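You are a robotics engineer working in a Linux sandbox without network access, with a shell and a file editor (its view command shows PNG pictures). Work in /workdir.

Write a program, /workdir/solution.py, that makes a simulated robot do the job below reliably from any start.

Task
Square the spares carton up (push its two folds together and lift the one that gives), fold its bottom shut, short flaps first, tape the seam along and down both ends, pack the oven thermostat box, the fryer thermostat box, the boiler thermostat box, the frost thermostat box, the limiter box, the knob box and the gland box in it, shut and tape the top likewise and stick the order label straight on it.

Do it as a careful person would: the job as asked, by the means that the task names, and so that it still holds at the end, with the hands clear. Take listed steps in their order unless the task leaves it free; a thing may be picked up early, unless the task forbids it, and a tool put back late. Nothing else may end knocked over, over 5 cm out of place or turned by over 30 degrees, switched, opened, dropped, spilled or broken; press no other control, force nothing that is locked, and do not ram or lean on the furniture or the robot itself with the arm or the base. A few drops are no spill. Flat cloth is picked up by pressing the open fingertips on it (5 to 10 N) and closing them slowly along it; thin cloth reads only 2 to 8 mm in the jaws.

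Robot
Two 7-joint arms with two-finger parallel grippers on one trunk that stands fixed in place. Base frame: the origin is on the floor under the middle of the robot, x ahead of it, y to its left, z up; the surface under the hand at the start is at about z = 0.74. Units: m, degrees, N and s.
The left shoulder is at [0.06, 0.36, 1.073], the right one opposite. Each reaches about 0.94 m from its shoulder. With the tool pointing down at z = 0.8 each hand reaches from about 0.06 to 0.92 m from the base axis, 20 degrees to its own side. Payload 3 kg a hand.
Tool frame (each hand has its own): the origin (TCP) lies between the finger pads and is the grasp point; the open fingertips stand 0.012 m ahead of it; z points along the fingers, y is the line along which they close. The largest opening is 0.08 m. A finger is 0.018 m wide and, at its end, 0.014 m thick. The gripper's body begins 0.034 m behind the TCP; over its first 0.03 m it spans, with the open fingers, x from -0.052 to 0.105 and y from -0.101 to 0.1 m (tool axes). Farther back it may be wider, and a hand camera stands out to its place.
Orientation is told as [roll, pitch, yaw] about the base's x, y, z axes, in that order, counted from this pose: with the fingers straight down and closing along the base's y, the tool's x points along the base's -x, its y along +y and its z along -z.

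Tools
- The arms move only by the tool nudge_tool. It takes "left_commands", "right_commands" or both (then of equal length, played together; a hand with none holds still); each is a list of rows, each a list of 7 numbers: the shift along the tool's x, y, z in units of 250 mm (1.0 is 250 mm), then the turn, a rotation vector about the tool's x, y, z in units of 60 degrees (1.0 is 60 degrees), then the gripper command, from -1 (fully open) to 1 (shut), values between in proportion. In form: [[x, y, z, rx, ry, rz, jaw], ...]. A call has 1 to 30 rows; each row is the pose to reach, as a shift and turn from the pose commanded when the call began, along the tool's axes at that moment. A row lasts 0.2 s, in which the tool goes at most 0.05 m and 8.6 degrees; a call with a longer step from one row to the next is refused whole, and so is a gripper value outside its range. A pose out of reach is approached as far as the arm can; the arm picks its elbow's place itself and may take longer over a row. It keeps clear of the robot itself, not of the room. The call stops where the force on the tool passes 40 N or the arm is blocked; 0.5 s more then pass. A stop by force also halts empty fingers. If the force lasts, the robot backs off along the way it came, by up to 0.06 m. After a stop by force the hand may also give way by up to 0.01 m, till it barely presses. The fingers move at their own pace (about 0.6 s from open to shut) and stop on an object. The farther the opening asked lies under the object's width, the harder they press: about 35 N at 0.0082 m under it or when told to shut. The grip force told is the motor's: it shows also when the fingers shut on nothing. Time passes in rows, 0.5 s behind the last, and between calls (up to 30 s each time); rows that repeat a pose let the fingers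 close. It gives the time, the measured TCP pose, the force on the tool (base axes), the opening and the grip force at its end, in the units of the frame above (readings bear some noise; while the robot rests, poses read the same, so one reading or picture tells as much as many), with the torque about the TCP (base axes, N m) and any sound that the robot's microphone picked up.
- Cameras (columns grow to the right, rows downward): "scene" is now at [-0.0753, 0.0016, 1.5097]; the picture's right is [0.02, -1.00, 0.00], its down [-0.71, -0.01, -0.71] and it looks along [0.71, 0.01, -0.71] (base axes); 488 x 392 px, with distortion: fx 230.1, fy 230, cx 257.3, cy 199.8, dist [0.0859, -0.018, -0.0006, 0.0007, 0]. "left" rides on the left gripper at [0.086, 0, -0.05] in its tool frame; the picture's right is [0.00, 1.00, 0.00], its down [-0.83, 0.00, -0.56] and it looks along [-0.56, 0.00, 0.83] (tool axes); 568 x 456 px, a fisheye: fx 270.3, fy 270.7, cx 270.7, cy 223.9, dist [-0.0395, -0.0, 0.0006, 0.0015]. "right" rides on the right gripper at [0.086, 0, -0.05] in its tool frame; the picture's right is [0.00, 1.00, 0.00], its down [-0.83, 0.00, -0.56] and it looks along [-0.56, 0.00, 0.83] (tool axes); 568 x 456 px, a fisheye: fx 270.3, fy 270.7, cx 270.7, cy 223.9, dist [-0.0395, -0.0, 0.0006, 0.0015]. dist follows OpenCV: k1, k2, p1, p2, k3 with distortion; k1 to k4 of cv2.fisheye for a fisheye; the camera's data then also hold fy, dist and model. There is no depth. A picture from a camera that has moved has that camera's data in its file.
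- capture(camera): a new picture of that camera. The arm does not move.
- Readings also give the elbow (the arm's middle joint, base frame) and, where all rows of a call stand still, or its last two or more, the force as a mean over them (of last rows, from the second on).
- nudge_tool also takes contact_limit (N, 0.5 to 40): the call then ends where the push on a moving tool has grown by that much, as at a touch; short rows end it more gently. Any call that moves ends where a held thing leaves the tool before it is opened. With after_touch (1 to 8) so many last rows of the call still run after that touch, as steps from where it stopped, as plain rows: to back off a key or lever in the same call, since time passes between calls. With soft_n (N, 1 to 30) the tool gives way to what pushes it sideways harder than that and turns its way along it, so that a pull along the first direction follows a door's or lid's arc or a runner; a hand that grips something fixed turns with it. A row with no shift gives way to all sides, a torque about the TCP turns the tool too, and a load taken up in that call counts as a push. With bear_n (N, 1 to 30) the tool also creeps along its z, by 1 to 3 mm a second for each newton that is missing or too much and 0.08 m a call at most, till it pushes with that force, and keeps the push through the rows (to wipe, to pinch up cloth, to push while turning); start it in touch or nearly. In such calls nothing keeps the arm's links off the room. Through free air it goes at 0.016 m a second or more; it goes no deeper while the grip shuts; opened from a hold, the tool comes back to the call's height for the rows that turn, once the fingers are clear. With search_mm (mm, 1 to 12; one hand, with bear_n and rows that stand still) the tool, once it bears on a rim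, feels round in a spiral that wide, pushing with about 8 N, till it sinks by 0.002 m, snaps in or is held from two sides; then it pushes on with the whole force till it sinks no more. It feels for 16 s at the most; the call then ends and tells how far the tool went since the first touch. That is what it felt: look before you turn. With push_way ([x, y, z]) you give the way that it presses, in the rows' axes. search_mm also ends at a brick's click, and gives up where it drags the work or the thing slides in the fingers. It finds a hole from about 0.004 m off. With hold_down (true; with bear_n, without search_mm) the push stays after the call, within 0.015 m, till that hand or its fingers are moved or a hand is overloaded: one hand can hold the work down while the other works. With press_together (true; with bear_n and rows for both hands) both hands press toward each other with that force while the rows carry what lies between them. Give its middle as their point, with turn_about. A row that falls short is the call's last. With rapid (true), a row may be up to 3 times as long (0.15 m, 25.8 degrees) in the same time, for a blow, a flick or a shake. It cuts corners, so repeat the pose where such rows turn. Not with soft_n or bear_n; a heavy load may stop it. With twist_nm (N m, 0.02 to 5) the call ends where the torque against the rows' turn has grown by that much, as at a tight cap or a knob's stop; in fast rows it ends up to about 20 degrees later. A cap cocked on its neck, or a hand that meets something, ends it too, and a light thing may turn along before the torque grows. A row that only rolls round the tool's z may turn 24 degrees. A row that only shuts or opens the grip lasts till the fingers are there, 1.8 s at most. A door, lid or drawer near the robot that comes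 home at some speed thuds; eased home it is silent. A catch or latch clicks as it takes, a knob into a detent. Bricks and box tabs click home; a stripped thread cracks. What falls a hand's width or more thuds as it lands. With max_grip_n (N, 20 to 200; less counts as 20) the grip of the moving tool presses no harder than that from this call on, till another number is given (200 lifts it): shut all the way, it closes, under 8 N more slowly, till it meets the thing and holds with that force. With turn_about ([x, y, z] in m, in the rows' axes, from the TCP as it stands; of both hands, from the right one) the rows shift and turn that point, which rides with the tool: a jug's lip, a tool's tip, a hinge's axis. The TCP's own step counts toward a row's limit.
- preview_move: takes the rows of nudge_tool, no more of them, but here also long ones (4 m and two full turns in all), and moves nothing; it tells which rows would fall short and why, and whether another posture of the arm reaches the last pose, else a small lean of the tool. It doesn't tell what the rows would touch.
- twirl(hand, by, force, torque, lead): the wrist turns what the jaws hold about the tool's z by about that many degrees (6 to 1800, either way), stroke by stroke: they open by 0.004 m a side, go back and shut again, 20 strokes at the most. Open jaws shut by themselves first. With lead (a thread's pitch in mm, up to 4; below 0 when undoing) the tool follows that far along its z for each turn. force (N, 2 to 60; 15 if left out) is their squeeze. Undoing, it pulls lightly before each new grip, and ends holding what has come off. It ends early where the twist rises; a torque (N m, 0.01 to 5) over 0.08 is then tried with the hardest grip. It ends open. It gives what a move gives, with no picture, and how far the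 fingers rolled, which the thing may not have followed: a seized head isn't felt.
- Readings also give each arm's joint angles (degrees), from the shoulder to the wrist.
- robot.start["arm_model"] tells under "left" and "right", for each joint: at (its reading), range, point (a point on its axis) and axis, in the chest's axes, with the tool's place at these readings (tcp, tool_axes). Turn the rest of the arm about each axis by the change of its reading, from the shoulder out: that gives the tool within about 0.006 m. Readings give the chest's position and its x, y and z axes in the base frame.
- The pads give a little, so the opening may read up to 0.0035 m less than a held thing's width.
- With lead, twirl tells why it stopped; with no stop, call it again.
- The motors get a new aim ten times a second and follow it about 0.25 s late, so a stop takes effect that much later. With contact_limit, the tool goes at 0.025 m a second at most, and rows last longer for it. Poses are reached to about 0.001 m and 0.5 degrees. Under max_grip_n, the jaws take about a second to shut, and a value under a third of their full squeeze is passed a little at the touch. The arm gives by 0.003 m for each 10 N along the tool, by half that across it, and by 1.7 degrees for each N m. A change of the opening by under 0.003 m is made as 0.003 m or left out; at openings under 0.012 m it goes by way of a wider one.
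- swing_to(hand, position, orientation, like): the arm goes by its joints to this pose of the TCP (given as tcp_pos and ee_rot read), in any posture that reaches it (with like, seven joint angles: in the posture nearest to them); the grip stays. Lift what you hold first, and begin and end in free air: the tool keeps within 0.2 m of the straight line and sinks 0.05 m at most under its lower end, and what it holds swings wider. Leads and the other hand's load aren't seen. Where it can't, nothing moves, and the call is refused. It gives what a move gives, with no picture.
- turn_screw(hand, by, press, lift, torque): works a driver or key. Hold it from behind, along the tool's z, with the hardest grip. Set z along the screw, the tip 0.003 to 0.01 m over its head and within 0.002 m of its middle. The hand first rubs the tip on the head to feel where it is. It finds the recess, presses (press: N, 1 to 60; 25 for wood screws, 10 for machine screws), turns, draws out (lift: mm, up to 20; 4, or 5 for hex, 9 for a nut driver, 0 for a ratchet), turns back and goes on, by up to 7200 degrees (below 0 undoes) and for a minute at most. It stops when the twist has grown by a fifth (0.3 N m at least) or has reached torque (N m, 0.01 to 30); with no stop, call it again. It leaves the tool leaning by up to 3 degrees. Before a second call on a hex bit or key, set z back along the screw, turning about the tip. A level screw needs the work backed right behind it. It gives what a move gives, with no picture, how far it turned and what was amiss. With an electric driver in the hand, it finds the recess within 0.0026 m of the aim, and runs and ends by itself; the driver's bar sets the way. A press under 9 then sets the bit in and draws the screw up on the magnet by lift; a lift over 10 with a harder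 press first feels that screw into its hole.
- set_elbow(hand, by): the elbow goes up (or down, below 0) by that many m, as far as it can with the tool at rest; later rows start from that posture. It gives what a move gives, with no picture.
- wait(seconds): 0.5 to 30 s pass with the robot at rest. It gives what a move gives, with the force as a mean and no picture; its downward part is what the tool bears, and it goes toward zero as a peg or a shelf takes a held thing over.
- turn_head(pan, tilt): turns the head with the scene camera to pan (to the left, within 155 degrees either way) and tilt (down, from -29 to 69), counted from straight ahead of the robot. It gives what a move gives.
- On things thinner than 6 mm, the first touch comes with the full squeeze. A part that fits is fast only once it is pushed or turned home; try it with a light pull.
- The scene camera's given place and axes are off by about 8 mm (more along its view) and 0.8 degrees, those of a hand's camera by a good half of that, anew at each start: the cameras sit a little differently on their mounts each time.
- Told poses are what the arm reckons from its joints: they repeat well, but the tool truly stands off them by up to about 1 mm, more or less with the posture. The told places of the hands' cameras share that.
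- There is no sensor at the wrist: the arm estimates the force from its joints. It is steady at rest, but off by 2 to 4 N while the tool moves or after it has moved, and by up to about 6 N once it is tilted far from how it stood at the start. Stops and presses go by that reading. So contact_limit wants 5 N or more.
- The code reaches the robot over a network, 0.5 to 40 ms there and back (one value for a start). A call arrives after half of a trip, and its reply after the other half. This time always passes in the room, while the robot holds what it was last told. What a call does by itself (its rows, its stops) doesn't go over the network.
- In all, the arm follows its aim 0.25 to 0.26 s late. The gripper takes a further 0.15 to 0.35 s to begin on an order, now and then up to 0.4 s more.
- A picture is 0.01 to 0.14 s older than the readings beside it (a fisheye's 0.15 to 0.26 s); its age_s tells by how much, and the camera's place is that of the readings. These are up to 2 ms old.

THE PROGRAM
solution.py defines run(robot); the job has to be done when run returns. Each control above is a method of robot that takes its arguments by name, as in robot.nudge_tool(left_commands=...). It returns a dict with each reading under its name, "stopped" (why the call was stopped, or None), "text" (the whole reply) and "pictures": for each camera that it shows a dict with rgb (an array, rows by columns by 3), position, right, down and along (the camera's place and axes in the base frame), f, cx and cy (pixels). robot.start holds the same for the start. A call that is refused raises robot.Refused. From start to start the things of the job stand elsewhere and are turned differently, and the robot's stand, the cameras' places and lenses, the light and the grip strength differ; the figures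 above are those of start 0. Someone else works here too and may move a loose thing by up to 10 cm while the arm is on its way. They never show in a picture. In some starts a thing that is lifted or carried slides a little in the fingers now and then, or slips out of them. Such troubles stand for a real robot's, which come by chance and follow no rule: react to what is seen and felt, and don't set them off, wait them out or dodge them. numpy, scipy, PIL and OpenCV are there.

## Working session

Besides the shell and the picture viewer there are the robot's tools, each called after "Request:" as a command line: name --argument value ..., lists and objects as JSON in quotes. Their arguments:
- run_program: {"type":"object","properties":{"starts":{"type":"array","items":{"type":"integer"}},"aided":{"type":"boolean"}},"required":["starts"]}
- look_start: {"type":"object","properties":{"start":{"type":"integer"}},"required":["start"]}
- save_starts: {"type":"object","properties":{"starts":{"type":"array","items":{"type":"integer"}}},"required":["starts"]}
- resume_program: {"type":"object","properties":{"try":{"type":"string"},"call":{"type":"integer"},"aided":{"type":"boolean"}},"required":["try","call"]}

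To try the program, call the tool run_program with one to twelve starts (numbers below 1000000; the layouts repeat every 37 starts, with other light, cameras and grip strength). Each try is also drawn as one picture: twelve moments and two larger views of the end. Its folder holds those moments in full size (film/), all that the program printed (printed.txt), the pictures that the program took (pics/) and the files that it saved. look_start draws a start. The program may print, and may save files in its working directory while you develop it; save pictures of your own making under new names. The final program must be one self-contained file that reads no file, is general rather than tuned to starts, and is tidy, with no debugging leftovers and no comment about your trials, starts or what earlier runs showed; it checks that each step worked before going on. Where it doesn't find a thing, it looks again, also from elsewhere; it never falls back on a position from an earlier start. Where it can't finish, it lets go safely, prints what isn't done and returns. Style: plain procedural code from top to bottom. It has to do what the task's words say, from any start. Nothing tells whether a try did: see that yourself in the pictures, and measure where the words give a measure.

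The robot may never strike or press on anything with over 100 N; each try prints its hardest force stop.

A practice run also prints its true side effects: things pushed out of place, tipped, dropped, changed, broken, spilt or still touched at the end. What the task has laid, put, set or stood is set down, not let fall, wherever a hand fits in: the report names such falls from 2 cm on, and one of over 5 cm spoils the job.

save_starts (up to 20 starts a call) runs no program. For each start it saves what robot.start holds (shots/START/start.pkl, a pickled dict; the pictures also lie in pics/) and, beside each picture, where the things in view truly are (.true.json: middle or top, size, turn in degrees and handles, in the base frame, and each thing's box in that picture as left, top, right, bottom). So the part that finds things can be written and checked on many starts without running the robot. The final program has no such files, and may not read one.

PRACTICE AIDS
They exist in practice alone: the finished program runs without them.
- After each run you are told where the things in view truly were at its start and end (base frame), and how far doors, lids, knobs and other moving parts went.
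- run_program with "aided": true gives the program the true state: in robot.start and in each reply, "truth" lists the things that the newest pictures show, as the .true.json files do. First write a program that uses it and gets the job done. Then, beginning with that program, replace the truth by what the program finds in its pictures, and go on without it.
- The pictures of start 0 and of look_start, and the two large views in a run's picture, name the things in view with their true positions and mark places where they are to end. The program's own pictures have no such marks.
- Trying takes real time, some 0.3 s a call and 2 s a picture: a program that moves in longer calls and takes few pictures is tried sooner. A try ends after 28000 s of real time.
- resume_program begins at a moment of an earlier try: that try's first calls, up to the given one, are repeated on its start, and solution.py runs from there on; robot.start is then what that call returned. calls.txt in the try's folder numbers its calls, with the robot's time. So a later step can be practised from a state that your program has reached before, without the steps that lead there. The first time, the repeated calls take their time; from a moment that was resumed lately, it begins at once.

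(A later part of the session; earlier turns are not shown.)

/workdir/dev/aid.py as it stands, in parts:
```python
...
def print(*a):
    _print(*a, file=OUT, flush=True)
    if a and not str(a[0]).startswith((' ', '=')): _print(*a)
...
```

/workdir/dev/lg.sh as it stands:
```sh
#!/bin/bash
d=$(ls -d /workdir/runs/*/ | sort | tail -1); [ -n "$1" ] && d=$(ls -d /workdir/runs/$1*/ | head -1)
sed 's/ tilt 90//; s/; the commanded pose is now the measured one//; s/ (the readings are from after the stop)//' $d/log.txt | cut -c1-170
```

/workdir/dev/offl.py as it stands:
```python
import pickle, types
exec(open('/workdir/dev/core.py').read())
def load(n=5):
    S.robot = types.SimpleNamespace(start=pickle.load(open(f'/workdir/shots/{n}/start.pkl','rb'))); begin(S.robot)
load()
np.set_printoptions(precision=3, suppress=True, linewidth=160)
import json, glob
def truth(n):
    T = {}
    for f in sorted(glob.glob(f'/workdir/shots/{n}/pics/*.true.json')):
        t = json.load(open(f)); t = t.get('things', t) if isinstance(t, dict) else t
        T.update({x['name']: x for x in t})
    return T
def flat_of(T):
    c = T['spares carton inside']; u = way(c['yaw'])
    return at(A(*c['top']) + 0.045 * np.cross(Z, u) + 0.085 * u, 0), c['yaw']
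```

```bash
cd /workdir/dev; cat job.py pack.py
```

```text
# ---------------------------------------------------------------- the carton

def clasp(axis, most):
    """Close both hands in along the axis until they press firmly on what is between them."""
    for _ in range(int(most / 0.002)):
        if sum(lag(hand) @ inward(hand, axis) for hand in SIDE) > 0.008:
            return True
        both(lambda hand: shifted(hand, 0.002 * inward(hand, axis)), hold=1)
    return False


def carry(legs, step=0.012, turn=4):
    """Move both hands as one body; a leg is the place of their middle and their turn from now."""
    middle = (S.aim['left'][0] + S.aim['right'][0]) / 2
    both(lambda hand: [(p + T @ (S.aim[hand][0] - middle), T @ S.aim[hand][1]) for p, T in legs], step=step, turn=turn)


def half_span(opened):
    """Half the distance between the two folds of a tube that is opened by this angle."""
    return np.sqrt(LONG ** 2 + WIDE ** 2 + 2 * LONG * WIDE * cos(opened))


def square_up():
    """Push the folds together, lift the right one, open the tube to its stop and stand it bottom up."""
    yaw, spot, u = S.flat[2], S.spot, way(S.flat[2])
    middle = at(S.flat, 0) - 0.018 * np.cross(Z, u)
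    corner = at(middle, TABLE + CARD + 0.0005) + (LONG - WIDE) * u

    def edge(hand, point, lean):
        return touching(point, leaning(SIDE[hand] * u, lean) @ rot(Z, 180), -0.009)

    def lying(opened, rocked, push, leans, up=0.0):
        folds = {'left': corner + 2 * LONG * (Z * sin(rocked) - u * cos(rocked)),
                 'right': corner + 2 * WIDE * (u * cos(opened - rocked) + Z * sin(opened - rocked)) - 0.002 * Z}
        squeeze = push * unit(folds['right'] - folds['left'])
        return {hand: edge(hand, folds[hand] + SIDE[hand] * squeeze + up * Z, lean) for hand, lean in zip(SIDE, leans)}

    def hanging(opened, leans):
        height = TABLE + 0.02 + 2 * LONG * WIDE * sin(opened) / half_span(opened)
        return {hand: edge(hand, at(middle, height) - SIDE[hand] * half_span(opened) * u, lean) for hand, lean in zip(SIDE, leans)}

    def at_folds(push, up):
        return lying(2, 0, push, (9, 6.5), up).get

    def through(*stages, step=0.008):
        both(lambda hand: [stage[hand] for stage in stages], step=step, turn=4, hold=1)
        st('open')  #DEV
        return sum(lag(hand) @ inward(hand, u) for hand in SIDE)

    both(at_folds(-0.015, 0.12), jaw=0.03)
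    for hand in SIDE:
        settle(hand)
    both(at_folds(-0.015, 0.07), step=0.02, hold=1)
    seen = fit(look('left', 'right'), flat_carton, S.flat, A(0.01, 0.01, 3), 0.01)
    print('   folds', round(seen.share, 2), mm(seen.values[:2] - S.flat[:2]), round(seen.values[2] - yaw, 1))  #DEV
    need(seen.share > 0.5 and np.linalg.norm(seen.values[:2] - S.flat[:2]) < 0.006, 'the carton is not where it was')
    both(at_folds(-0.008, 0.015), step=0.02)
    both(at_folds(-0.008, 0), step=0.004, hold=1)
    need(through(lying(2, 0, 0.004, (9, 6.5)), step=0.003) > 0.003, 'the fingertips missed the folds')
    through(lying(6.5, 0, 0.004, (9, 6.5)), lying(6.5, 0, 0.008, (9, 6.5)), lying(8, 0, 0.011, (9, 7)), step=0.002)
    strain = through(lying(13, 0, 0.009, (9, 9)), lying(20, 0, 0.007, (9, 11)), lying(32, 2, 0.004, (11, 11)), step=0.005)
    print('   strain', round(strain, 4))  #DEV
    if strain > 0.015:
        through(lying(20, 0, -0.001, (9, 11)), lying(2, 0, 0.001, (9, 6.5)))
        raise Trouble('the fold did not give')
    through(lying(40, 10, 0.003, (15, 11)), lying(50, 17, 0.002, (22, 15)), hanging(62, (30, 22)))
    elbows_up()
    through(hanging(76, (38, 30)), hanging(90, (45, 38)))
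    elbows_up()
    through(hanging(105, (52, 46)), hanging(120, (58, 53)), hanging(135, (64, 60)))
    elbows_up()
    need(clasp(u, 0.02), 'the carton did not open between the hands')
    st('clasp')  #DEV
    held, over = (S.aim['left'][0] + S.aim['right'][0]) / 2, at(spot, 0.98) - 0.02 * X
    carry([(at(held, 0.95), np.eye(3)), (over, rot(Z, -90 - yaw))])
    carry([(over, rot(Y, roll)) for roll in (30, 60, 90)])
    st('rolled')  #DEV
    rolled = dict(S.aim)
    squeeze = half_span(135) - ((rolled['left'][0] + rolled['left'][1] @ A(-0.009, 0, 0.012)) - (rolled['right'][0] + rolled['right'][1] @ A(-0.009, 0, 0.012)))[1] / 2

    def standing(hand, opened, seam, z, push):
        fold = LONG * way(seam) - WIDE * way(seam + opened - 180)
        R = rot(Z, (seam - 45) * (0.8 if hand == 'left' else -0.2)) @ rolled[hand][1]
        return touching(at(spot, z) + SIDE[hand] * (fold - push * unit(fold)), R, -0.009)

    both(lambda hand: [standing(hand, 135, seam, z, squeeze) for seam, z in ((45, 0.96), (56, 0.94), (68, 0.92))], step=0.01, turn=4)
    both(lambda hand: standing(hand, 135, 68, 0.897, squeeze), step=0.005)
    st('down')  #DEV
    both(lambda hand: [standing(hand, opened, seam, 0.897, 0) for opened, seam in ((125, 75), (112, 84), (100, 90), (75, 90))], step=0.008)
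    st('eased', 't')  #DEV
    both(lambda hand: standing(hand, 65, 90, 0.897, -0.03), step=0.012)


def on_flap(hinge, inn, angle, radius):
    """A point on the outer face of a flap that is folded in by angle."""
    return hinge + radius * (inn * sin(angle) + Z * cos(angle)) + CARD * (Z * sin(angle) - inn * cos(angle))


def crease_shorts():
    """Fold both short flaps in with spread fingertips, which also squares the loose tube."""
    def fingers(hand, angle, back=0.0):
        inn = inward(hand, way(S.yaw))
        hinge = at(S.centre, S.top - 0.0065) - (LONG + back) * inn
        return touching(on_flap(hinge, inn, angle, 0.03), leaning(inn, 72), -0.009)

    both(lambda hand: fingers(hand, 0, 0.06), jaw=0.06)
    both(lambda hand: [fingers(hand, angle) for angle in (0, 20, 40, 60, 80, 105)], step=0.006, hold=1)
    st('creased', 'b')  #DEV
    both(lambda hand: [fingers(hand, 70), fingers(hand, 35), fingers(hand, 35, 0.06)], step=0.012)


def crease_long(far, start):
    """One finger of each hand holds a short flap down while the other draws a long flap over it and presses it flat."""
    across = np.cross(inward('right', way(S.yaw)), Z) * (-1 if far else 1)

    def fingers(hand, deep, angle, roll, width, up=0.0, back=0.0):
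        inn = inward(hand, way(S.yaw))
        R = rot(np.cross(Z, across), roll) @ leaning(inn, 72)
        hinge = at(S.centre, S.top - 0.0065 + up) - (LONG + back) * inn + (deep - WIDE) * across
        return touching(on_flap(hinge, inn, angle, 0.028), R, -0.009, -np.sign(R[2, 1]) * (width / 2 + 0.014))

    def curl(hands, keys, counts):
        rows = np.vstack([np.linspace(a, b, count + 1)[1:] for a, b, count in zip(keys, keys[1:], counts)])
        play({hand: [fingers(hand, *row) for row in rows] for hand in hands}, dict.fromkeys(hands, rows[:, 3]))
        st('curled', 'bt'[S.top < 0.9])  #DEV

    before, held = (0.058, start, 17, 0.08, 0, 0.06), (0.069, 108, 17, 0.08, -0.005, 0)
    pinched, slid_out, flat = (0.069, 96, 64, 0.016, -0.005, 0), (0.122, 108, 25, 0.052, 0, 0), (0.122, 100, 2, 0.052, 0, 0)
    both(lambda hand: fingers(hand, *before), jaw=0.08)
    curl(SIDE, [before, (0.058, start, 17, 0.08, 0, 0), (0.069, 88, 17, 0.08, 0, 0), held, held], (7, 3 + (88 - start) // 10, 4, 1))
    curl(SIDE, [held, (0.069, 101, 56, 0.072, -0.005, 0), pinched], (9, 14))
    for hand in SIDE:
        curl([hand], [pinched, (0.073, 84, 60, 0.022, 0, 0), (0.093, 84, 44, 0.031, 0, 0), (0.122, 84, 25, 0.052, 0, 0), slid_out], (3, 3, 5, 3))
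    curl(SIDE, [slid_out, flat, flat], (6, 1))
    curl(SIDE, [flat, (0.105, 90, 2, 0.052, 0.075, 0), (0.105, 90, 2, 0.052, 0.075, 0.07)], (7, 4))


def quarter_turn():
    """Two fingertips push the walls near opposite corners until the carton has turned left by a quarter."""
    askew = near(S.yaw, 0, 90)
    deep, broad = (WIDE, LONG) if abs(sin(S.yaw)) > 0.7 else (LONG, WIDE)

    def finger(hand, share, gap=0.0, back=0.0):
        arm = rot(Z, askew + share * (90 - askew)) @ A(deep + CARD + gap, broad - 0.014 + back, 0)
        point = at(S.centre + share * (S.spot - S.centre) + SIDE[hand] * arm, S.top - 0.012)
        return touching(point, leaning(inward(hand, way(90 + askew * (1 - share))), 68), 0.009, 0.014)

    both(lambda hand: finger(hand, 0, 0.012, 0.07), jaw=0, hold=2, options={'max_grip_n': 200})
    both(lambda hand: finger(hand, 0, 0.012))
    both(lambda hand: [finger(hand, share) for share in np.linspace(0, 1, 19)], step=0.012, hold=1)
    both(lambda hand: finger(hand, 1, 0.06), step=0.02)
    S.centre, S.yaw = S.spot, S.yaw - askew + 90
    st('turned', 'bt'[S.top < 0.9])  #DEV


def hold_shut():
    """The left hand closes down on both long flaps, near the robot's end."""
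    centre, top, along = S.centre, S.top, way(near(S.yaw, 0, 180))
    R = upright(azimuth(along))

    def tent(angle):
        return at(centre - 0.095 * along, top + 0.0095 + 0.072 * cos(angle) + CARD * sin(angle)), R

    angles = np.arange(45, 97, 3)
    gaps = np.minimum(0.08, 2 * (WIDE - 0.072 * sin(np.minimum(angles + 3, 90)) + CARD * cos(np.minimum(angles + 3, 90))))
    go(left=[(at(S.aim['left'][0], max(S.aim['left'][0][2], top + 0.14)), S.aim['left'][1]), (tent(0)[0] + 0.04 * Z, R)], jaws={'left': 0.08})
    settle('left')
    go(left=tent(42), step=0.012)
    play({'left': [tent(angle) for angle in angles]}, {'left': gaps})
    st('tent', 'bt'[S.top < 0.9])  #DEV
    need(lag('left')[2] > -0.008, 'the flaps did not go down')


def palm(hand, middle, across, turned, half):
    """The pose of open fingertips against a side wall; turned by 180 degrees the camera is on top."""
    inn, dip = inward(hand, across), -12 * cos(turned)
    return middle - (half + 0.012 * cos(dip) + 0.009 * abs(sin(dip))) * inn, rot(across, turned - 180) @ leaning(inn, 90 - dip)


def take_between(z, turned):
    """Press the side walls between both hands at this height; gives the direction across them and half their distance."""
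    line, wall = way(near(S.yaw, 90, 90)), (LONG if abs(sin(S.yaw)) > 0.7 else WIDE) + CARD
    both(lambda hand: [palm(hand, at(S.centre, 1.0), line, angle, wall + 0.14) for angle in (180, (180 + turned) / 2, turned)], jaw=0.07)
    both(lambda hand: [palm(hand, at(S.centre, z + up), line, turned, wall + gap) for up, gap in ((0.1, 0.012 + turned / 4000), (0, 0.012))], step=0.02)
    both(lambda hand: palm(hand, at(S.centre, z), line, turned, wall - 0.002), step=0.004, hold=1)
    need(clasp(line, 0.012), 'the carton was not between the hands')
    return line, (S.aim['left'][0] - S.aim['right'][0]) @ line / 2 - 0.012 * cos(12) - 0.009 * sin(12) - 0.002


def release_at_spot(z, half):
    both(lambda hand: palm(hand, at(S.spot, z), Y, 180, half + 0.016), step=0.004)
    both(lambda hand: palm(hand, at(S.spot, z + 0.06), Y, 180, half + 0.06), step=0.02)
    S.centre, S.yaw = S.spot, 90 * round(S.yaw / 90)


def slide_back():
    """Slide the carton between both hands to the working spot and set it straight."""
    z = S.top - 0.034
    _, half = take_between(z, 180)
    both(lambda hand: palm(hand, at(S.spot, z), Y, 180, half + 0.002), step=0.008, turn=3, hold=1)
    release_at_spot(z, half)


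def flip():
    """Lift the carton by its long walls and turn it over."""
    line, half = take_between(0.86, 0)
    st('clasp')  #DEV
    both(lambda hand: [palm(hand, at(p, z), across, 0, half) for p, z, across in ((S.centre, 0.86, line), (S.centre, 0.96, line), (S.spot, 0.96, Y))], step=0.012)
    both(lambda hand: [palm(hand, at(S.spot, 0.96), Y, turned, half) for turned in range(5, 181, 5)], step=0.012, hold=1)
    st('over')  #DEV
    both(lambda hand: palm(hand, at(S.spot, 0.826), Y, 180, half), step=0.012)
    both(lambda hand: palm(hand, at(S.spot, 0.811), Y, 180, half), step=0.004, hold=1)
    S.top = TOP_UP
    release_at_spot(0.811, half)
    st('flipped', 't')  #DEV


def splay():
    """Bend both long top flaps outward, so that they lead the hand in."""
    def fingers(hand, out, z):
        inn = inward(hand, way(S.yaw + 90))
        return at(S.centre - out * inn, z), upright(azimuth(inn))

    both(lambda hand: [fingers(hand, 0.2, 1.0), fingers(hand, 0.064, 0.98), fingers(hand, 0.064, 0.917)], jaw=0.06)
    both(lambda hand: fingers(hand, WIDE + 0.023, 0.917), step=0.006, hold=1)
    st('splayed', 't')  #DEV
    both(lambda hand: [fingers(hand, 0.075, 0.917), fingers(hand, 0.075, 0.98), fingers(hand, 0.2, 1.0)], step=0.02)
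    st('splayed', 't')  #DEV


def bring_to(seam):
    """Have the carton stand on the working spot with its seam along this azimuth; gives the last look at it."""
    for _ in range(5):
        views, seen = find_carton()
        askew = abs(near(S.yaw - seam, 0, 180))
        if abs(near(S.yaw, 0, 90)) > (20 if askew > 45 else 6) or np.linalg.norm(S.centre - S.spot) > (0.05 if askew > 45 else 0.025):
            slide_back()
        elif askew > 45:
            quarter_turn()
        else:
            return views, seen
    raise Trouble('the carton does not stay on the working spot')


# ---------------------------------------------------------------- the boxes

BITE, HOVER = 0.005, 0.09  # depth of a grip; distance of the last look
Grasp = namedtuple('Grasp', 'hand turn lean skew spare offset')


def hand_points(width):
    """Points on the outside of a hand, in its tool frame."""
    fingers = [(x, side * (width / 2 + y), z) for x in (-0.009, 0.009) for side in (-1, 1)
               for y, z in ((0, 0.012), (0.014, 0.012), (0.015, -0.01), (0.022, -0.03))]
    palm = [(side * x, y, z) for side in (-1, 1) for x, z in ((0.022, -0.034), (0.032, -0.1)) for y in np.linspace(-0.1, 0.1, 9)]
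    fittings = [(x, y, z) for x in (-0.052, 0.07, 0.108) for y in (-0.02, 0.02) for z in (-0.046, -0.088)]
    wrist = [(0.055 * cos(a), 0.055 * sin(a), z) for a in range(0, 360, 45) for z in (-0.12, -0.2)]
    return np.array(fingers + palm + fittings + wrist)


def clearance(points, blocks):
    """The least gap between these points and the table or the blocks."""
    gaps = [points[:, 2].min() - TABLE]
    for block in blocks:
        local = np.abs((points - at(block.centre, TABLE)) @ rot(Z, block.yaw))
        gaps.append((local - A(0.5, 0.5, 1) * block.size).max(axis=1).min())
    return min(gaps)


def span(box, grasp):
    """How wide a box is between the jaws."""
    return box.size[0 if grasp.turn % 180 else 1] / cos(grasp.skew) + 0.018 * abs(sin(grasp.skew))


def grasp_pose(box, grasp):
    """The pose and the opening with which the hand comes to a box."""
    yaw = box.yaw + grasp.turn + grasp.skew
    R = rot(way(yaw - 90), grasp.lean) @ upright(yaw)
    depth = 0.01 if grasp.lean else BITE
    return at(box.centre, TABLE + box.size[2] - depth) - grasp.offset * way(yaw), R, min(0.08, span(box, grasp) + grasp.spare)


def can_grasp(box, grasp, blocks):
    p, R, width = grasp_pose(box, grasp)
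    side = SIDE[grasp.hand]
    arm = p - A(0.06, 0.36 * side, 1.073)
    if not -228 < side * split(grasp.hand, R)[1] < 95 or np.linalg.norm(arm - 0.22 * R[:, 2]) > 0.84:
        return False
    points = np.vstack([hand_points(width) - back * Z for back in (0, 0.03, 0.06, HOVER)]) @ R.T + p
    farther = p + 0.005 * unit(at(arm, 0))
    return clearance(points, blocks) > grasp.spare / 5 and all(posture(grasp.hand, farther + up * Z, R) is not None for up in (0, 0.1))


def packing_grasps(box):
    """Upright grasps across the narrow side, off its middle by as much as the hand needs in the carton."""
    turns = sorted((-90, 90), key=lambda turn: abs(near(box.yaw + turn, -60) + 60))
    return [Grasp('left', turn, 0, 0, spare, box.size[1] / 2 - 0.023) for spare in (0.018, 0.01) for turn in turns]


def any_grasps(box):
    """Every way to pick a box up, the surest first."""
    hands = [hand for hand in SIDE if hand == 'left' or (box.centre[1] < 0.1 and S.top is None)]
    grasps = [Grasp(*choice) for choice in product(hands, (-90, 90, 0, 180), (0, 15, -15, 28, -28, 33, -45, 45, -56, 56),
                                                   (0, 12, -12, 24, -24), (0.018, 0.008, 0.004), (0, 0.011, -0.011))]
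    tight = {g: min(g.spare, 0.08 - span(box, g)) for g in grasps}
    return sorted((g for g in grasps if tight[g] > 0.0035 and not (g.skew and g.offset)), key=lambda g: (
        abs(g.lean) + 1.5 * abs(g.skew) + 70 * (g.hand == 'right') + 4000 * (0.018 - tight[g]) + 2000 * abs(g.offset)))


def first_grasp(box, grasps, blocks):
    return next((grasp for grasp in grasps if can_grasp(box, grasp, blocks)), None)


def packing_carton():
    return Block(S.centre if S.top else S.spot, 0, (2 * WIDE + 0.04, 2 * LONG + 0.02, 0.195))


def beside(name):
    return [box for other, box in S.boxes.items() if other != name]


def plan_move(name, obstacles, barred):
    """A grasp and a free place from which the box can be packed, or None. Barred are discs to stay out of."""
    box, others = S.boxes[name], beside(name)
    grid = [A(x, y, 0) for x in np.arange(0.52, 0.81, 0.02) for y in np.arange(0.2, 0.57, 0.02)]

    def room(p):
        return min([0.12] + [np.linalg.norm(p - other.centre) for other in others] + [np.linalg.norm(p - q) - r + 0.12 for q, r in barred])

    places = sorted((p for p in grid if room(p) > 0.09), key=lambda p: 0.01 * np.linalg.norm(p - A(0.62, 0.42, 0)) - room(p))
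    for grasp in islice((g for g in any_grasps(box) if can_grasp(box, g, others + obstacles)), 6):
        for p, facing in product(places, (-90, -60, -30, 0, -120, -150, 180, 30, 60)):
            moved = Block(p, facing - grasp.turn, box.size)
            if can_grasp(moved, grasp._replace(skew=0), others + obstacles) and first_grasp(moved, packing_grasps(moved), others + [packing_carton()]):
                return grasp, moved
    return None


def holds_box(hand):
    return S.jaw[hand] == 0 and opening(hand) > 0.024


def pick(name, grasp):
    """Come up to a box, look once more and take it; False if it lies otherwise than was thought."""
    hand, box = grasp.hand, S.boxes[name]
    p, R, width = grasp_pose(box, grasp)
    over(hand, p - HOVER * R[:, 2], R, width)
    go(**{hand: (p - HOVER * R[:, 2], R)}, step=0.03, hold=1)
    share, seen = box_in(look(hand), name, np.repeat(box.centre[:2], 2) + A(-0.13, 0.13, -0.13, 0.13))
    chk_box(name, share, seen, 0.002)  #DEV
    need(share > 0.5, f'the {name} box is not where it was')
    seen = S.boxes[name] = seen._replace(yaw=near(seen.yaw, box.yaw, 90 if seen.size[1] - seen.size[0] < 0.003 else 180))
    if np.linalg.norm(seen.centre - box.centre) > 0.01 or abs(seen.yaw - box.yaw) > 10 or not np.allclose(seen.size, box.size, atol=0.003):
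        return False
    p, R, width = grasp_pose(seen, grasp)
    go(**{hand: (p - 0.03 * R[:, 2], R)}, step=0.015)
    go(**{hand: (p, R)}, step=0.006, hold=1, options={'contact_limit': 10})
    grip(hand, 0, 2, max_grip_n=20)
    print('   gripped', name, opening(hand), S.reply['clock'])  #DEV
    need(-0.009 < opening(hand) - box.size[0 if grasp.turn % 180 else 1] < 0.016, f'the {name} box is not in the jaws')
    shift(hand, 0.06 * Z, step=0.015)
    return True


def lower(hand, most):
    """Go down until what is held touches."""
    with suppress(Trouble):
        shift(hand, -most * Z, step=0.002, options={'contact_limit': 8})


def set_down(name, grasp, place):
    """Put the held box on the table."""
    hand, (p, R, width) = grasp.hand, grasp_pose(place, grasp._replace(skew=0))
    over(hand, p, R)
    go(**{hand: (p + 0.016 * Z, R)}, step=0.02)
    lower(hand, 0.018)
    st('placed')  #DEV
    grip(hand, width, max_grip_n=200)
    shift(hand, 0.06 * Z, step=0.015)
    S.boxes[name] = place


def stow(name, grasp, row, tilt, floor):
    """Set the held box down in one row of the carton; a tilted hand reaches farther toward the left end."""
    need(see_carton(look('right', 'scene')) is not None, 'the carton is not where it was')
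    along = way(near(S.yaw, 90, 180))
    across = row * np.cross(along, Z)
    R = rot(np.cross(along, Z), tilt) @ upright(azimuth(across))
    width, _, height = S.boxes[name].size
    middle, end = (0.033, 0.047) if tilt else (0, -0.017)

    def inside(s, z):
        return at(S.centre + 0.028 * across + s * along, z), R

    low = floor + width / 2 * sin(tilt) + (height - BITE) * cos(tilt)
    over('left', *inside(middle, ABOVE), swivel=40)
    held()  #DEV
    try:
        go(left=[inside(middle, ABOVE), inside(middle, low + 0.06), inside(end, low + 0.014)], step=0.02)
    except Trouble:
        if holds_box('left') and pose('left')[0][2] > low + 0.03:
            raise
    lower('left', S.aim['left'][0][2] - low + 0.003)
    st('set'); print('   set', opening('left'), round(pose('left')[0][2] - low, 4), bool(S.reply['stopped']))  #DEV
    grip('left', width + 0.01, max_grip_n=200)
    del S.boxes[name]
    shift('left', -0.012 * R[:, 2], step=0.004, jaws={'left': width + (0.024 if tilt else 0.01)})
    shift('left', -0.018 * R[:, 2], step=0.006)
    go(left=[inside(middle, low + 0.06), inside(middle, ABOVE)], step=0.03)
    show_boxes()  #DEV


def transfer(name, grasp, put, *where):
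    """Pick a box up and put it somewhere. After a mishap it is put back if it is still held, and else looked for."""
    hand = grasp.hand
    if hand == 'right':
        park()
    try:
        if pick(name, grasp):
            put(name, grasp, *where)
    except Trouble as trouble:
        print(f'The {name} box: {trouble}')
        if holds_box(hand):
            go(**{hand: (at(S.aim[hand][0], ABOVE), S.aim[hand][1])}, step=0.02)
            set_down(name, grasp, S.boxes[name])
        elif S.top and clearance(at(pose(hand)[0], 0.9)[None], [packing_carton()]) < -0.025:
            S.boxes.pop(name, None)
        else:
            grip(hand, 0.08 if S.jaw[hand] == 0 else S.jaw[hand], max_grip_n=200)
            if hand == 'right':
                park()
            find_boxes([name])
    if hand == 'right':
        park()


def clear_away():
    """Move the boxes that are in the way of the carton or out of an upright hand's reach."""
    middle, yaw = at(S.flat, 0), S.flat[2]
    obstacles, barred = [Block(middle, yaw, (0.41, 0.275, 0.016))], [(S.spot, 0.265), (middle - 0.205 * way(yaw), 0.09)]

    def in_the_way(box):
        return any(np.linalg.norm(box.centre - q) < r - 0.02 for q, r in barred)

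    for _ in range(5):
        for name in sorted(S.boxes, key=lambda name: np.linalg.norm(S.boxes[name].centre - S.spot)):
            box = S.boxes[name]
            if in_the_way(box) or not first_grasp(box, packing_grasps(box), [packing_carton()]):
                plan = plan_move(name, obstacles, barred)
                print('   move', name, plan and (tuple(plan[0]), mm(plan[1].centre), plan[1].yaw))  #DEV
                if plan:
                    transfer(name, plan[0], set_down, plan[1])


def pack(name, row, tilt, floor):
    """Put one box into the carton, if need be by way of another place; gives its height as it lies there."""
    for _ in range(8):
        box = S.boxes[name]
        grasp = first_grasp(box, packing_grasps(box), beside(name) + [packing_carton()])
        if grasp:
            transfer(name, grasp, stow, row, tilt, floor)
        else:
            plan = plan_move(name, [packing_carton()], [(S.centre, 0.265)])
            need(plan, f'the {name} box cannot be reached')
            print('   move', name, tuple(plan[0]))  #DEV
            transfer(name, plan[0], set_down, plan[1])
        if name not in S.boxes:
            return box.size[2]
    raise Trouble(f'the {name} box could not be picked up')
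```

```bash
cd /workdir/dev; python3 lv.py 092 0.8 4 list | tail -25; cat lv.py m.py vt.py; ls /workdir /workdir/tries 2>/dev/null | tail -20
```

```text
0:s/find_flat_carton 1:s/look_over 2:l/look_over 3:l/look_over 4:l/look_over 5:l/look_over 6:r/look_over 7:r/look_over 8:r/look_over 9:r/look_over 10:s/find_flat_carton 11:l/find_boxes 12:l/pick 13:l/pick 14:l/square_up 15:r/square_up 16:l/find_carton 17:r/find_carton 18:l/find_carton 19:r/find_carton 20:l/find_carton 21:r/find_carton 22:l/find_carton 23:r/find_carton 24:l/find_carton 25:r/find_carton 26:l/find_carton 27:r/find_carton 28:s/turned 29:l/find_carton 30:r/find_carton 31:r/take_gun 32:s/gun gripped 33:l/tape 34:s/taped 35:s/gun back 36:l/find_carton 37:r/find_carton 38:l/find_carton 39:r/find_carton 40:s/flipped 41:l/find_carton 42:r/find_carton 43:l/find_carton 44:r/find_carton 45:s/turned 46:l/find_carton 47:r/find_carton 48:l/find_boxes 49:l/pick 50:r/stow 51:s/stow 52:l/pick 53:r/stow 54:s/stow 55:l/pick 56:r/stow 57:s/stow 58:l/pick 59:r/stow 60:s/stow 61:l/inside 62:l/pick 63:r/stow 64:s/stow 65:l/pick 66:r/stow 67:s/stow 68:l/pick 69:r/stow 70:s/stow 71:l/inside 72:l/find_carton 73:r/find_carton 74:l/find_carton 75:r/find_carton 76:l/find_carton 77:r/find_carton 78:l/find_carton 79:r/find_carton 80:s/turned 81:l/find_carton 82:r/find_carton 83:r/take_gun 84:s/gun gripped 85:s/trouble 86:l/find_carton 87:r/find_carton 88:r/take_gun 89:r/find_on_right 90:r/find_on_right 91:r/find_on_right 92:s/trouble 93:r/take_gun 94:r/find_on_right 95:r/find_on_right 96:r/find_on_right 97:s/trouble
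import sys, glob, pickle, cv2, numpy as np
# lv.py RUN scale cols tagfilter(comma; prefix cam/) [crop x0,y0,x1,y1] : montage from log.pkl
run = sorted(glob.glob('/workdir/runs/' + sys.argv[1] + '*/'), key=len)[0]
L = pickle.load(open(run + 'log.pkl', 'rb')); sc, cols = float(sys.argv[2]), int(sys.argv[3])
if sys.argv[4] == 'list':
    print(' '.join(f"{i}:{e['cam'][0]}/{e['tag']}" for i, e in enumerate(L))); sys.exit()
sel = []
for w in sys.argv[4].split(','):
    if w.lstrip('-').isdigit(): sel.append(int(w) % len(L))
    else:
        c, t = w.split('/') if '/' in w else ('', w)
        sel += [i for i, e in enumerate(L) if e['tag'].startswith(t) and e['cam'].startswith(c)]
crop = list(map(int, sys.argv[5].split(','))) if len(sys.argv) > 5 else None
ims = []
for i in sel:
    im = L[i]['pic']['rgb'][..., ::-1].copy()
    if L[i]['cam'] != 'scene': im = im[::-1, ::-1].copy() if len(sys.argv) > 6 else im
    if crop: im = im[crop[1]:crop[3], crop[0]:crop[2]]
    im = cv2.resize(im, None, fx=sc, fy=sc, interpolation=cv2.INTER_CUBIC if sc > 1 else cv2.INTER_AREA)
    cv2.putText(im, f"{i} {L[i]['cam'][0]} {L[i]['tag']}", (3, 12), 0, 0.4, (0, 255, 255), 1); ims.append(im)
H = max(i.shape[0] for i in ims); W = max(i.shape[1] for i in ims)
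ims = [cv2.copyMakeBorder(i, 0, H - i.shape[0], 0, W - i.shape[1], cv2.BORDER_CONSTANT) for i in ims]
while len(ims) % cols: ims.append(np.zeros_like(ims[0]))
im = np.vstack([np.hstack(ims[i:i + cols]) for i in range(0, len(ims), cols)]); cv2.imwrite('/workdir/view/a.png', im); print(run, im.shape)
#!/usr/bin/env python3
# m.py [RUN FROM [UNTIL [PATIENCE]]] : dev build, resuming at a stage of an earlier run ('-' = from the start)
import sys, pickle, glob
a = sys.argv[1:] + [None] * 4; FROM, UNTIL, PAT = int(a[1] or 0), int(a[2] or 9), int(a[3] or 4); CALL, STATE = 0, None
if a[0] and a[0] != '-':
    CALL, STATE = pickle.load(open(sorted(glob.glob(f'/workdir/runs/{a[0]}*/stages.pkl'), key=len)[0], 'rb'))[FROM]; print('call', CALL)
src = ''.join(open('/workdir/dev/' + f + '.py').read() for f in 'core aid vision see job pack gun label steps main'.split())
open('/workdir/solution.py', 'w').write(src + f'FROM, UNTIL, PATIENCE, CALL, STATE = {FROM}, {UNTIL}, {PAT}, {CALL}, {STATE!r}\n')
compile(src, 'solution', 'exec')
import time
exec(open('/workdir/dev/offl.py').read()); exec(open('/workdir/dev/data.py').read()); exec(open('/workdir/dev/vision.py').read())
def V(e): return view_of(e['cam'], e['pic'])
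def mm(v): return '[' + ' '.join(f'{1000 * x:.1f}' for x in v) + ']'
def draw(view, prisms, scale=2, crop=True, radius=3):
    im = cv2.resize(view.lens['rgb'][..., ::-1], None, fx=scale, fy=scale, interpolation=cv2.INTER_CUBIC); im = np.clip(255 * (im / 255.0) ** 0.7, 0, 255).astype(np.uint8); U = []
    for p in prisms:
        for i, j in outline(view, p.corners):
            if p.edges is None or (i, j) in p.edges:
                uv = project(view, np.linspace(p.corners[i], p.corners[j], 14)); U.append(uv)
                for u in uv: cv2.circle(im, tuple(((u + 0.5) * scale - 0.5).round().astype(int)), 1, (255, 255, 0), -1)
    if crop and U:
        U = np.vstack(U); a = np.maximum((U.min(0) - 15) * scale, 0).astype(int); b = np.maximum((U.max(0) + 15) * scale, 30).astype(int); im = im[a[1]:b[1], a[0]:b[0]]
    return im
def sheet(ims, cols, size=None):
    if size: ims = [cv2.resize(i, None, fx=size / max(i.shape[:2]), fy=size / max(i.shape[:2]), interpolation=cv2.INTER_AREA) for i in ims if i.size]
    H = max(i.shape[0] for i in ims); W = max(i.shape[1] for i in ims)
    ims = [cv2.copyMakeBorder(i, 0, H - i.shape[0], 0, W - i.shape[1], cv2.BORDER_CONSTANT) for i in ims]
    while len(ims) % cols: ims.append(np.zeros_like(ims[0]))
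    cv2.imwrite('/workdir/view/a.png', np.vstack([np.hstack(ims[i:i + cols]) for i in range(0, len(ims), cols)]))
LONG, WIDE, CARD, FLAP = 0.120, 0.085, 0.004, 0.085; BOTTOM_UP, TOP_UP = 0.929, 0.845
exec(open('/workdir/dev/see.py').read())
def calib(L):
    S.mounts.clear(); m, yaw = flat_of(things(L[0]))
    g = adjust_cameras([V(e) for e in L[:10] if e['tag'] in ('flat', 'first', 'survey')], A(*m[:2], yaw)); return g, m, yaw
def carton_truth(T):
    a = {''.join(w[0] for w in n[14:].split()): t['now'] for n, t in T.items() if n.startswith('spares carton') and 'now' in t}
    th = a.get('lw') or a.get('rw') or 180 - a.get('bw', 90)
    if 'spares carton inside' in T:
        c = T['spares carton inside']; up = 1 if c['top'][2] > 0.85 else -1; u = way(c['yaw']); n = up * np.cross(Z, u)
        return at(A(*c['top']) - 0.085 * n + 0.085 * (cos(th) * u + sin(th) * n), 0), c['yaw'], th, up, a
    c = T['spares carton']; up = 1 if c['centre'][2] > 0.84 else -1; u = way(c['yaw']); n = up * np.cross(Z, u)
    return at(A(*c['centre']) + 0.002 * n + 0.085 * (cos(th) * u + sin(th) * n), 0), c['yaw'], th, up, a
def looks(L):
    i = 0
    while i < len(L):
        if L[i]['tag'] == 'look' and L[i]['cam'] == 'scene':
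            j = i + 1
            while j < len(L) and L[j]['tag'] == 'look' and L[j]['cam'] != 'scene': j += 1
            T = {}
            for e in L[i:j]: T.update(things(e))
            yield i, L[i:j], T; i = j
        else: i += 1
/workdir:
dev
pics
runs
shots
solution.py
start0
view
```

```bash
cd /workdir/dev; python3 lv.py 092 0.9 3 83,84,85,88,89,92; ./lg.sh 092_start14 | tail -22; tail -30 ../runs/092_start14/calls.txt | cut -c1-200 | head -5; sed -n 385,395p ../runs/092_start14/calls.txt | cut -c1-250
```

```text
/workdir/runs/092_start14/ (820, 1533, 3)
   flaps [-9. -8.] {'rtf': 0, 'ltf': 0, 'btf': -9, 'ftf': -9}
   carton [10 -3] 90.0 sk0 0.89 err [-0 -1] -0.0
   shorts [0.79 1.63]
   flaps [41. -7.] {'rtf': 87, 'ltf': 86, 'btf': 42, 'ftf': -9}
   carton [9 -3] 90.0 sk0 0.84 err [0 -1] -0.0
   shorts [1.26 1.82]
   flaps [33. 42.] {'rtf': 87, 'ltf': 87, 'btf': 35, 'ftf': 43}
== 7 tape the top call 366 t 715
   carton [9 -3] 90.0 sk0 0.87 err [0 -1] 0.0
   turned F [1 1 -3] [-0 -1 -3] lag [0 -0 -1] [0 0 -0] th=90 ltf=87 rtf=87 ftf=42 btf=35 [635 77 792] -1.0
   carton [-1 -1] -0.9 sk-0 0.98 err [0 -1] 0.1
   gun [663 -342] 0.4 0.99 err [2 -1] 0.4
   aside 0.0
   gun gripped [-41 18 1] 0.0 0 0.022
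   force 28.7
tape_seam: stopped in row 1 (right hand): the held thing left the tool
   TROUBLE call 389 t 757 ['tape_seam:1432', 'tape:1261', 'go:162'] qL[-19 25  3 110 69 92 43] qR[ 5 51 16 62 66 63 72]
   carton [-11 -1] -2.0 sk-0 0.99 err [-0 -1] 0.0
take_gun: the tape gun is not to be seen
   TROUBLE call 409 t 782 ['take_gun:1205'] qL[-19 25  3 110 69 92 43] qR[-10 -9 -6 119 -1 70 -35]
take_gun: the tape gun is not to be seen
   TROUBLE call 426 t 805 ['take_gun:1205'] qL[-21 26  2 108 67 94 43] qR[ -6 -9 -10 119 -1 70 -35]
398 769.8 s nudge_tool
399 770.6 s nudge_tool
400 770.6 s capture
401 774.0 s nudge_tool
402 775.5 s nudge_tool
385 747.0 s nudge_tool
386 747.0 s capture
387 749.5 s nudge_tool
388 756.0 s nudge_tool
389 757.0 s nudge_tool
390 757.0 s capture
391 758.1 s nudge_tool
392 758.9 s nudge_tool
393 760.0 s nudge_tool
394 760.7 s nudge_tool
395 764.4 s nudge_tool
```

View /workdir/view/a.png

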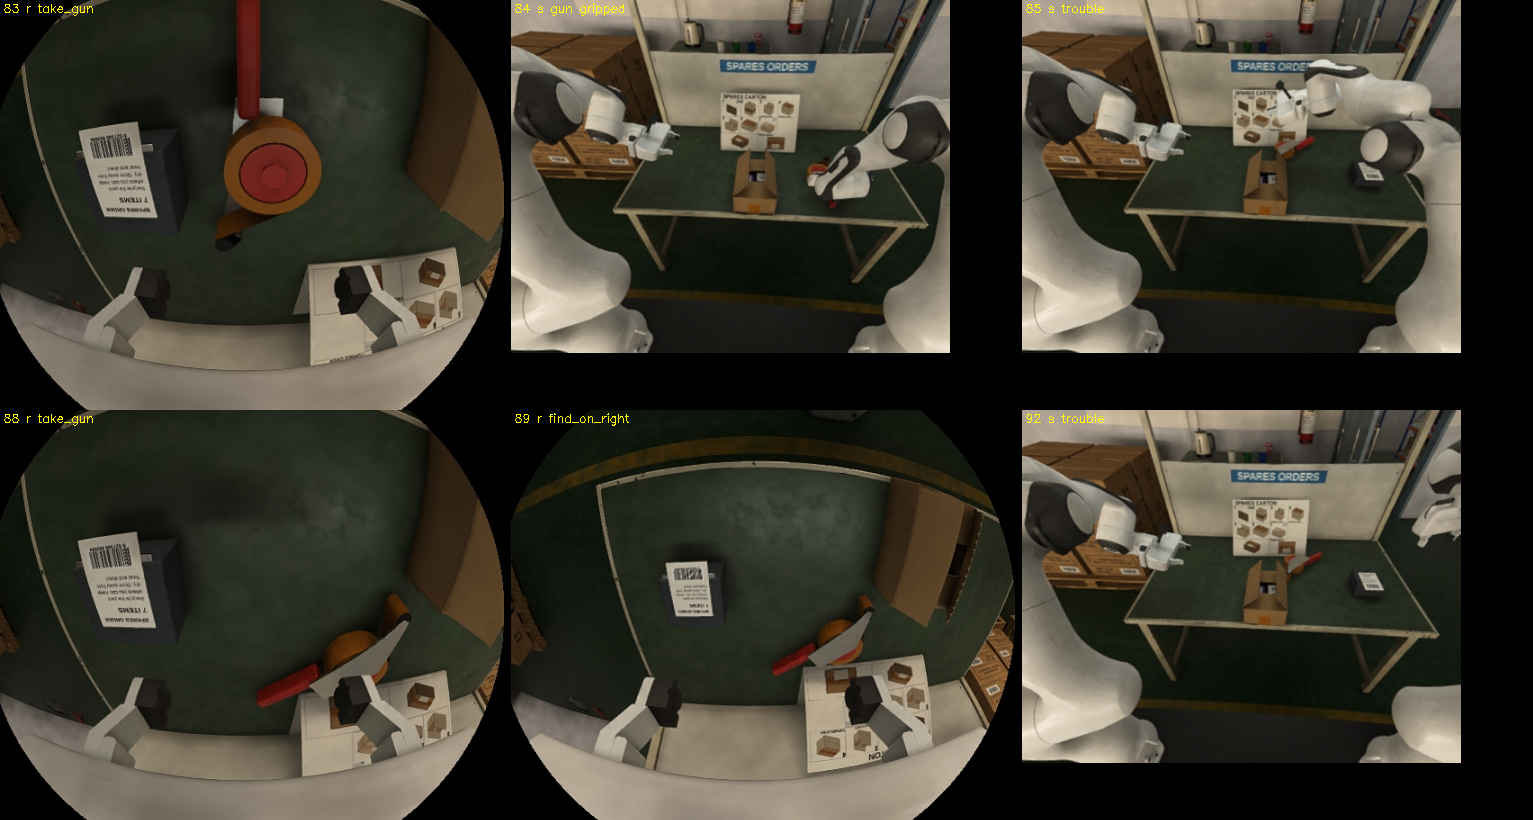

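```bash
cd /workdir/dev; python3 - <<'E'
import pickle, numpy as np
np.set_printoptions(precision=3, suppress=True)
L=pickle.load(open('../runs/092_start14/log.pkl','rb'))
for i in (32,33,84,85,88):
    e=L[i]; print(i,e['tag'],e['pose']['right'][0],e['open'], [ (t['name'],t.get('centre'),t.get('yaw'),t.get('tilt')) for t in e['truth'] if 'gun' in t['name']])
print(L[85]['pose']['right'][1])
E
grep -l "left the tool" ../runs/*/printed.txt ../runs/*/log.txt 2>/dev/null; ls ../runs | grep start33; ls ../runs/092_start14 ../runs/092_start14/film
```

```text
32 gun gripped [ 0.662 -0.342  0.77 ] {'left': 0.08, 'right': 0.022} [('red tape gun', [0.703, -0.324, 0.769], 0.0, 0)]
33 tape [ 0.812 -0.013  1.142] {'left': 0.08, 'right': 0.022} [('red tape gun', [0.832, -0.013, 1.102], -11.0, 89)]
84 gun gripped [ 0.662 -0.342  0.77 ] {'left': 0.08, 'right': 0.022} [('red tape gun', [0.703, -0.324, 0.769], 0.0, 0)]
85 trouble [ 0.813 -0.012  1.058] {'left': 0.08, 'right': 0.0} [('red tape gun', [0.942, -0.152, 0.775], 128.0, 175)]
88 take_gun [ 0.703 -0.341  0.97 ] {'left': 0.08, 'right': 0.0794} [('red tape gun', [0.916, -0.19, 0.767], 131.0, 176)]
[[-0.044  0.999  0.032]
 [ 0.328 -0.016  0.945]
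 [ 0.944  0.052 -0.326]]
../runs/064_start26/printed.txt
../runs/086_start33/printed.txt
../runs/092_start14/printed.txt
../runs/076_start21/log.txt
../runs/086_start14/log.txt
../runs/086_start33/log.txt
../runs/092_start14/log.txt
076_start33
086_start33
../runs/092_start14:
calls.txt
film
film.png
log.pkl
log.txt
pics
printed.txt
solution.py
stages.pkl

../runs/092_start14/film:
00_0s.png
01_41s.png
02_94s.png
03_137s.png
04_225s.png
05_322s.png
06_437s.png
07_520s.png
08_582s.png
09_640s.png
10_747s.png
11_805s.png
```

```bash
cd /workdir/runs; for r in 076_start21 086_start14 086_start33; do echo == $r; grep -n -B4 -A3 "left the tool" $r/log.txt | cut -c1-220; done; cat 064_start26/printed.txt | tail -5 | cut -c1-200
```

```text
== 076_start21
2-[0.63       0.00748332 0.        ] (array([ 0.6414531 , -0.30251668,  0.        ]), -6.0)
3-   move boiler thermostat (('left', -90, -28, 0, 0.018, 0), '[520 260 0]', 0)
4-   settle left [ -45.   43.   57.   97.  -62.   41. -134.] [   2.   27.    0.  102.  -10.   24. -163.]
5-   gripped boiler thermostat 0.0511 17.1 qL[  0  74  2  54 -12  25 -163] qR[-25 -34  3 147  1 67 -24] 55.5
6:stopped in row 4 (left hand): the held thing left the tool; the commanded pose is now the measured one 56.9 [914 342 830]
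7-   MOVED boiler thermostat [0 -3 0] -4
8-   move boiler thermostat (('left', -90, -28, 0, 0.018, 0), '[520 260 0]', 0)
9-   gripped boiler thermostat 0.0511 17.8 qL[ -1  74  3  54 -11  24 -168] qR[-25 -34  3 147  1 67 -24] 67.4
== 086_start14
4-   gripped boiler thermostat 0.051 19.1 qL[ 4 78 22 49 -41 31 28] qR[-35 -34 11 147  7 67 -28] 50.3
5-   settle left [-70.  52.  70.  93. -21.  70. -90.] [ -18.   27.    0.   93.   28.   72. -119.]
6-   move fryer thermostat (('left', -90, 15, 0, 0.018, 0), '[600 560 0]', 0)
7-   gripped fryer thermostat 0.051 18.7 qL[ 1 68 -11 61 18 38 -14] qR[-35 -34 11 147  7 67 -28] 78.1
8:stopped in row 5 (left hand): the held thing left the tool; the commanded pose is now the measured one 81.1 [826 443 951]
9-   MOVED fryer thermostat [-8 0 0] 0
10-== square call 46 t 87.3
11-0.0073285283213946895
== 086_start33
80-0.0505 -0.00040000000000006697 stopped in row 9 (left hand): the force on the tool changed by as much as was asked; the commanded pose now lies on the row's line, as far along as the tool got qL[ 17  42  15 103 -17  3
81-   packed frost thermostat 310
82-   ove[680 100 767]87/0 fry[598 101 767]84/0 boi[681 25 766]89/4 fro[596 25 766]90/4
83-   gripped limiter 0.0445 22.1 qL[-13 39 -6 110  7 31 -59] qR[-18 24  5 112 71 89 43] 532.4
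84:stopped in row 4 (left hand): the held thing left the tool; the commanded pose is now the measured one 533.7 [642 565 832]
85-   MOVED limiter [-16 10 0] -1
86-   gripped limiter 0.0445 21.8 qL[-15 38 -5 113  7 29 -61] qR[-18 24  5 112 71 89 43] 543.5
87-   carton [639 41 0] -90.0 89.9
--
115-   carton [633 40 0] 0.0 89.9
116-   aside [0 20 0]
117-   gun gripped [-42 17 0] 0.0 0 0.022
118-   force 21.7
119:TROUBLE stopped in row 4 (right hand): the held thing left the tool; the commanded pose is now the measured one qL[-21 28  0 107 66 96 42] qR[ 14 28 -4 126 -10  8 20]
120-end F [-1 -4 -0] [1 1 -2] lag [0 0 0] [0 0 0] th=90 bbf=90 [633 127 792] 0.0 tilt 90 
0.051 19.3 qL[  0  30  12 129 -16  22 -120] qR[-42 31 20 104 57 92 45]
   carton [628 -80 0] -92.0 88.1
   !! stopped in row 5 (left hand): the held thing left the tool; the commanded pose is now the measured one []
TROUBLE stopped qL[ -7  6  20 129  -3  46 -130] qR[-42 31 20 104 57 92 45]
end F [0 1 1] [-1 -1 -1] lag [0 0 0] [-0 -0 0] th=88 ltf=0 rtf=-0 btf=-9 [] None tilt 90 
```

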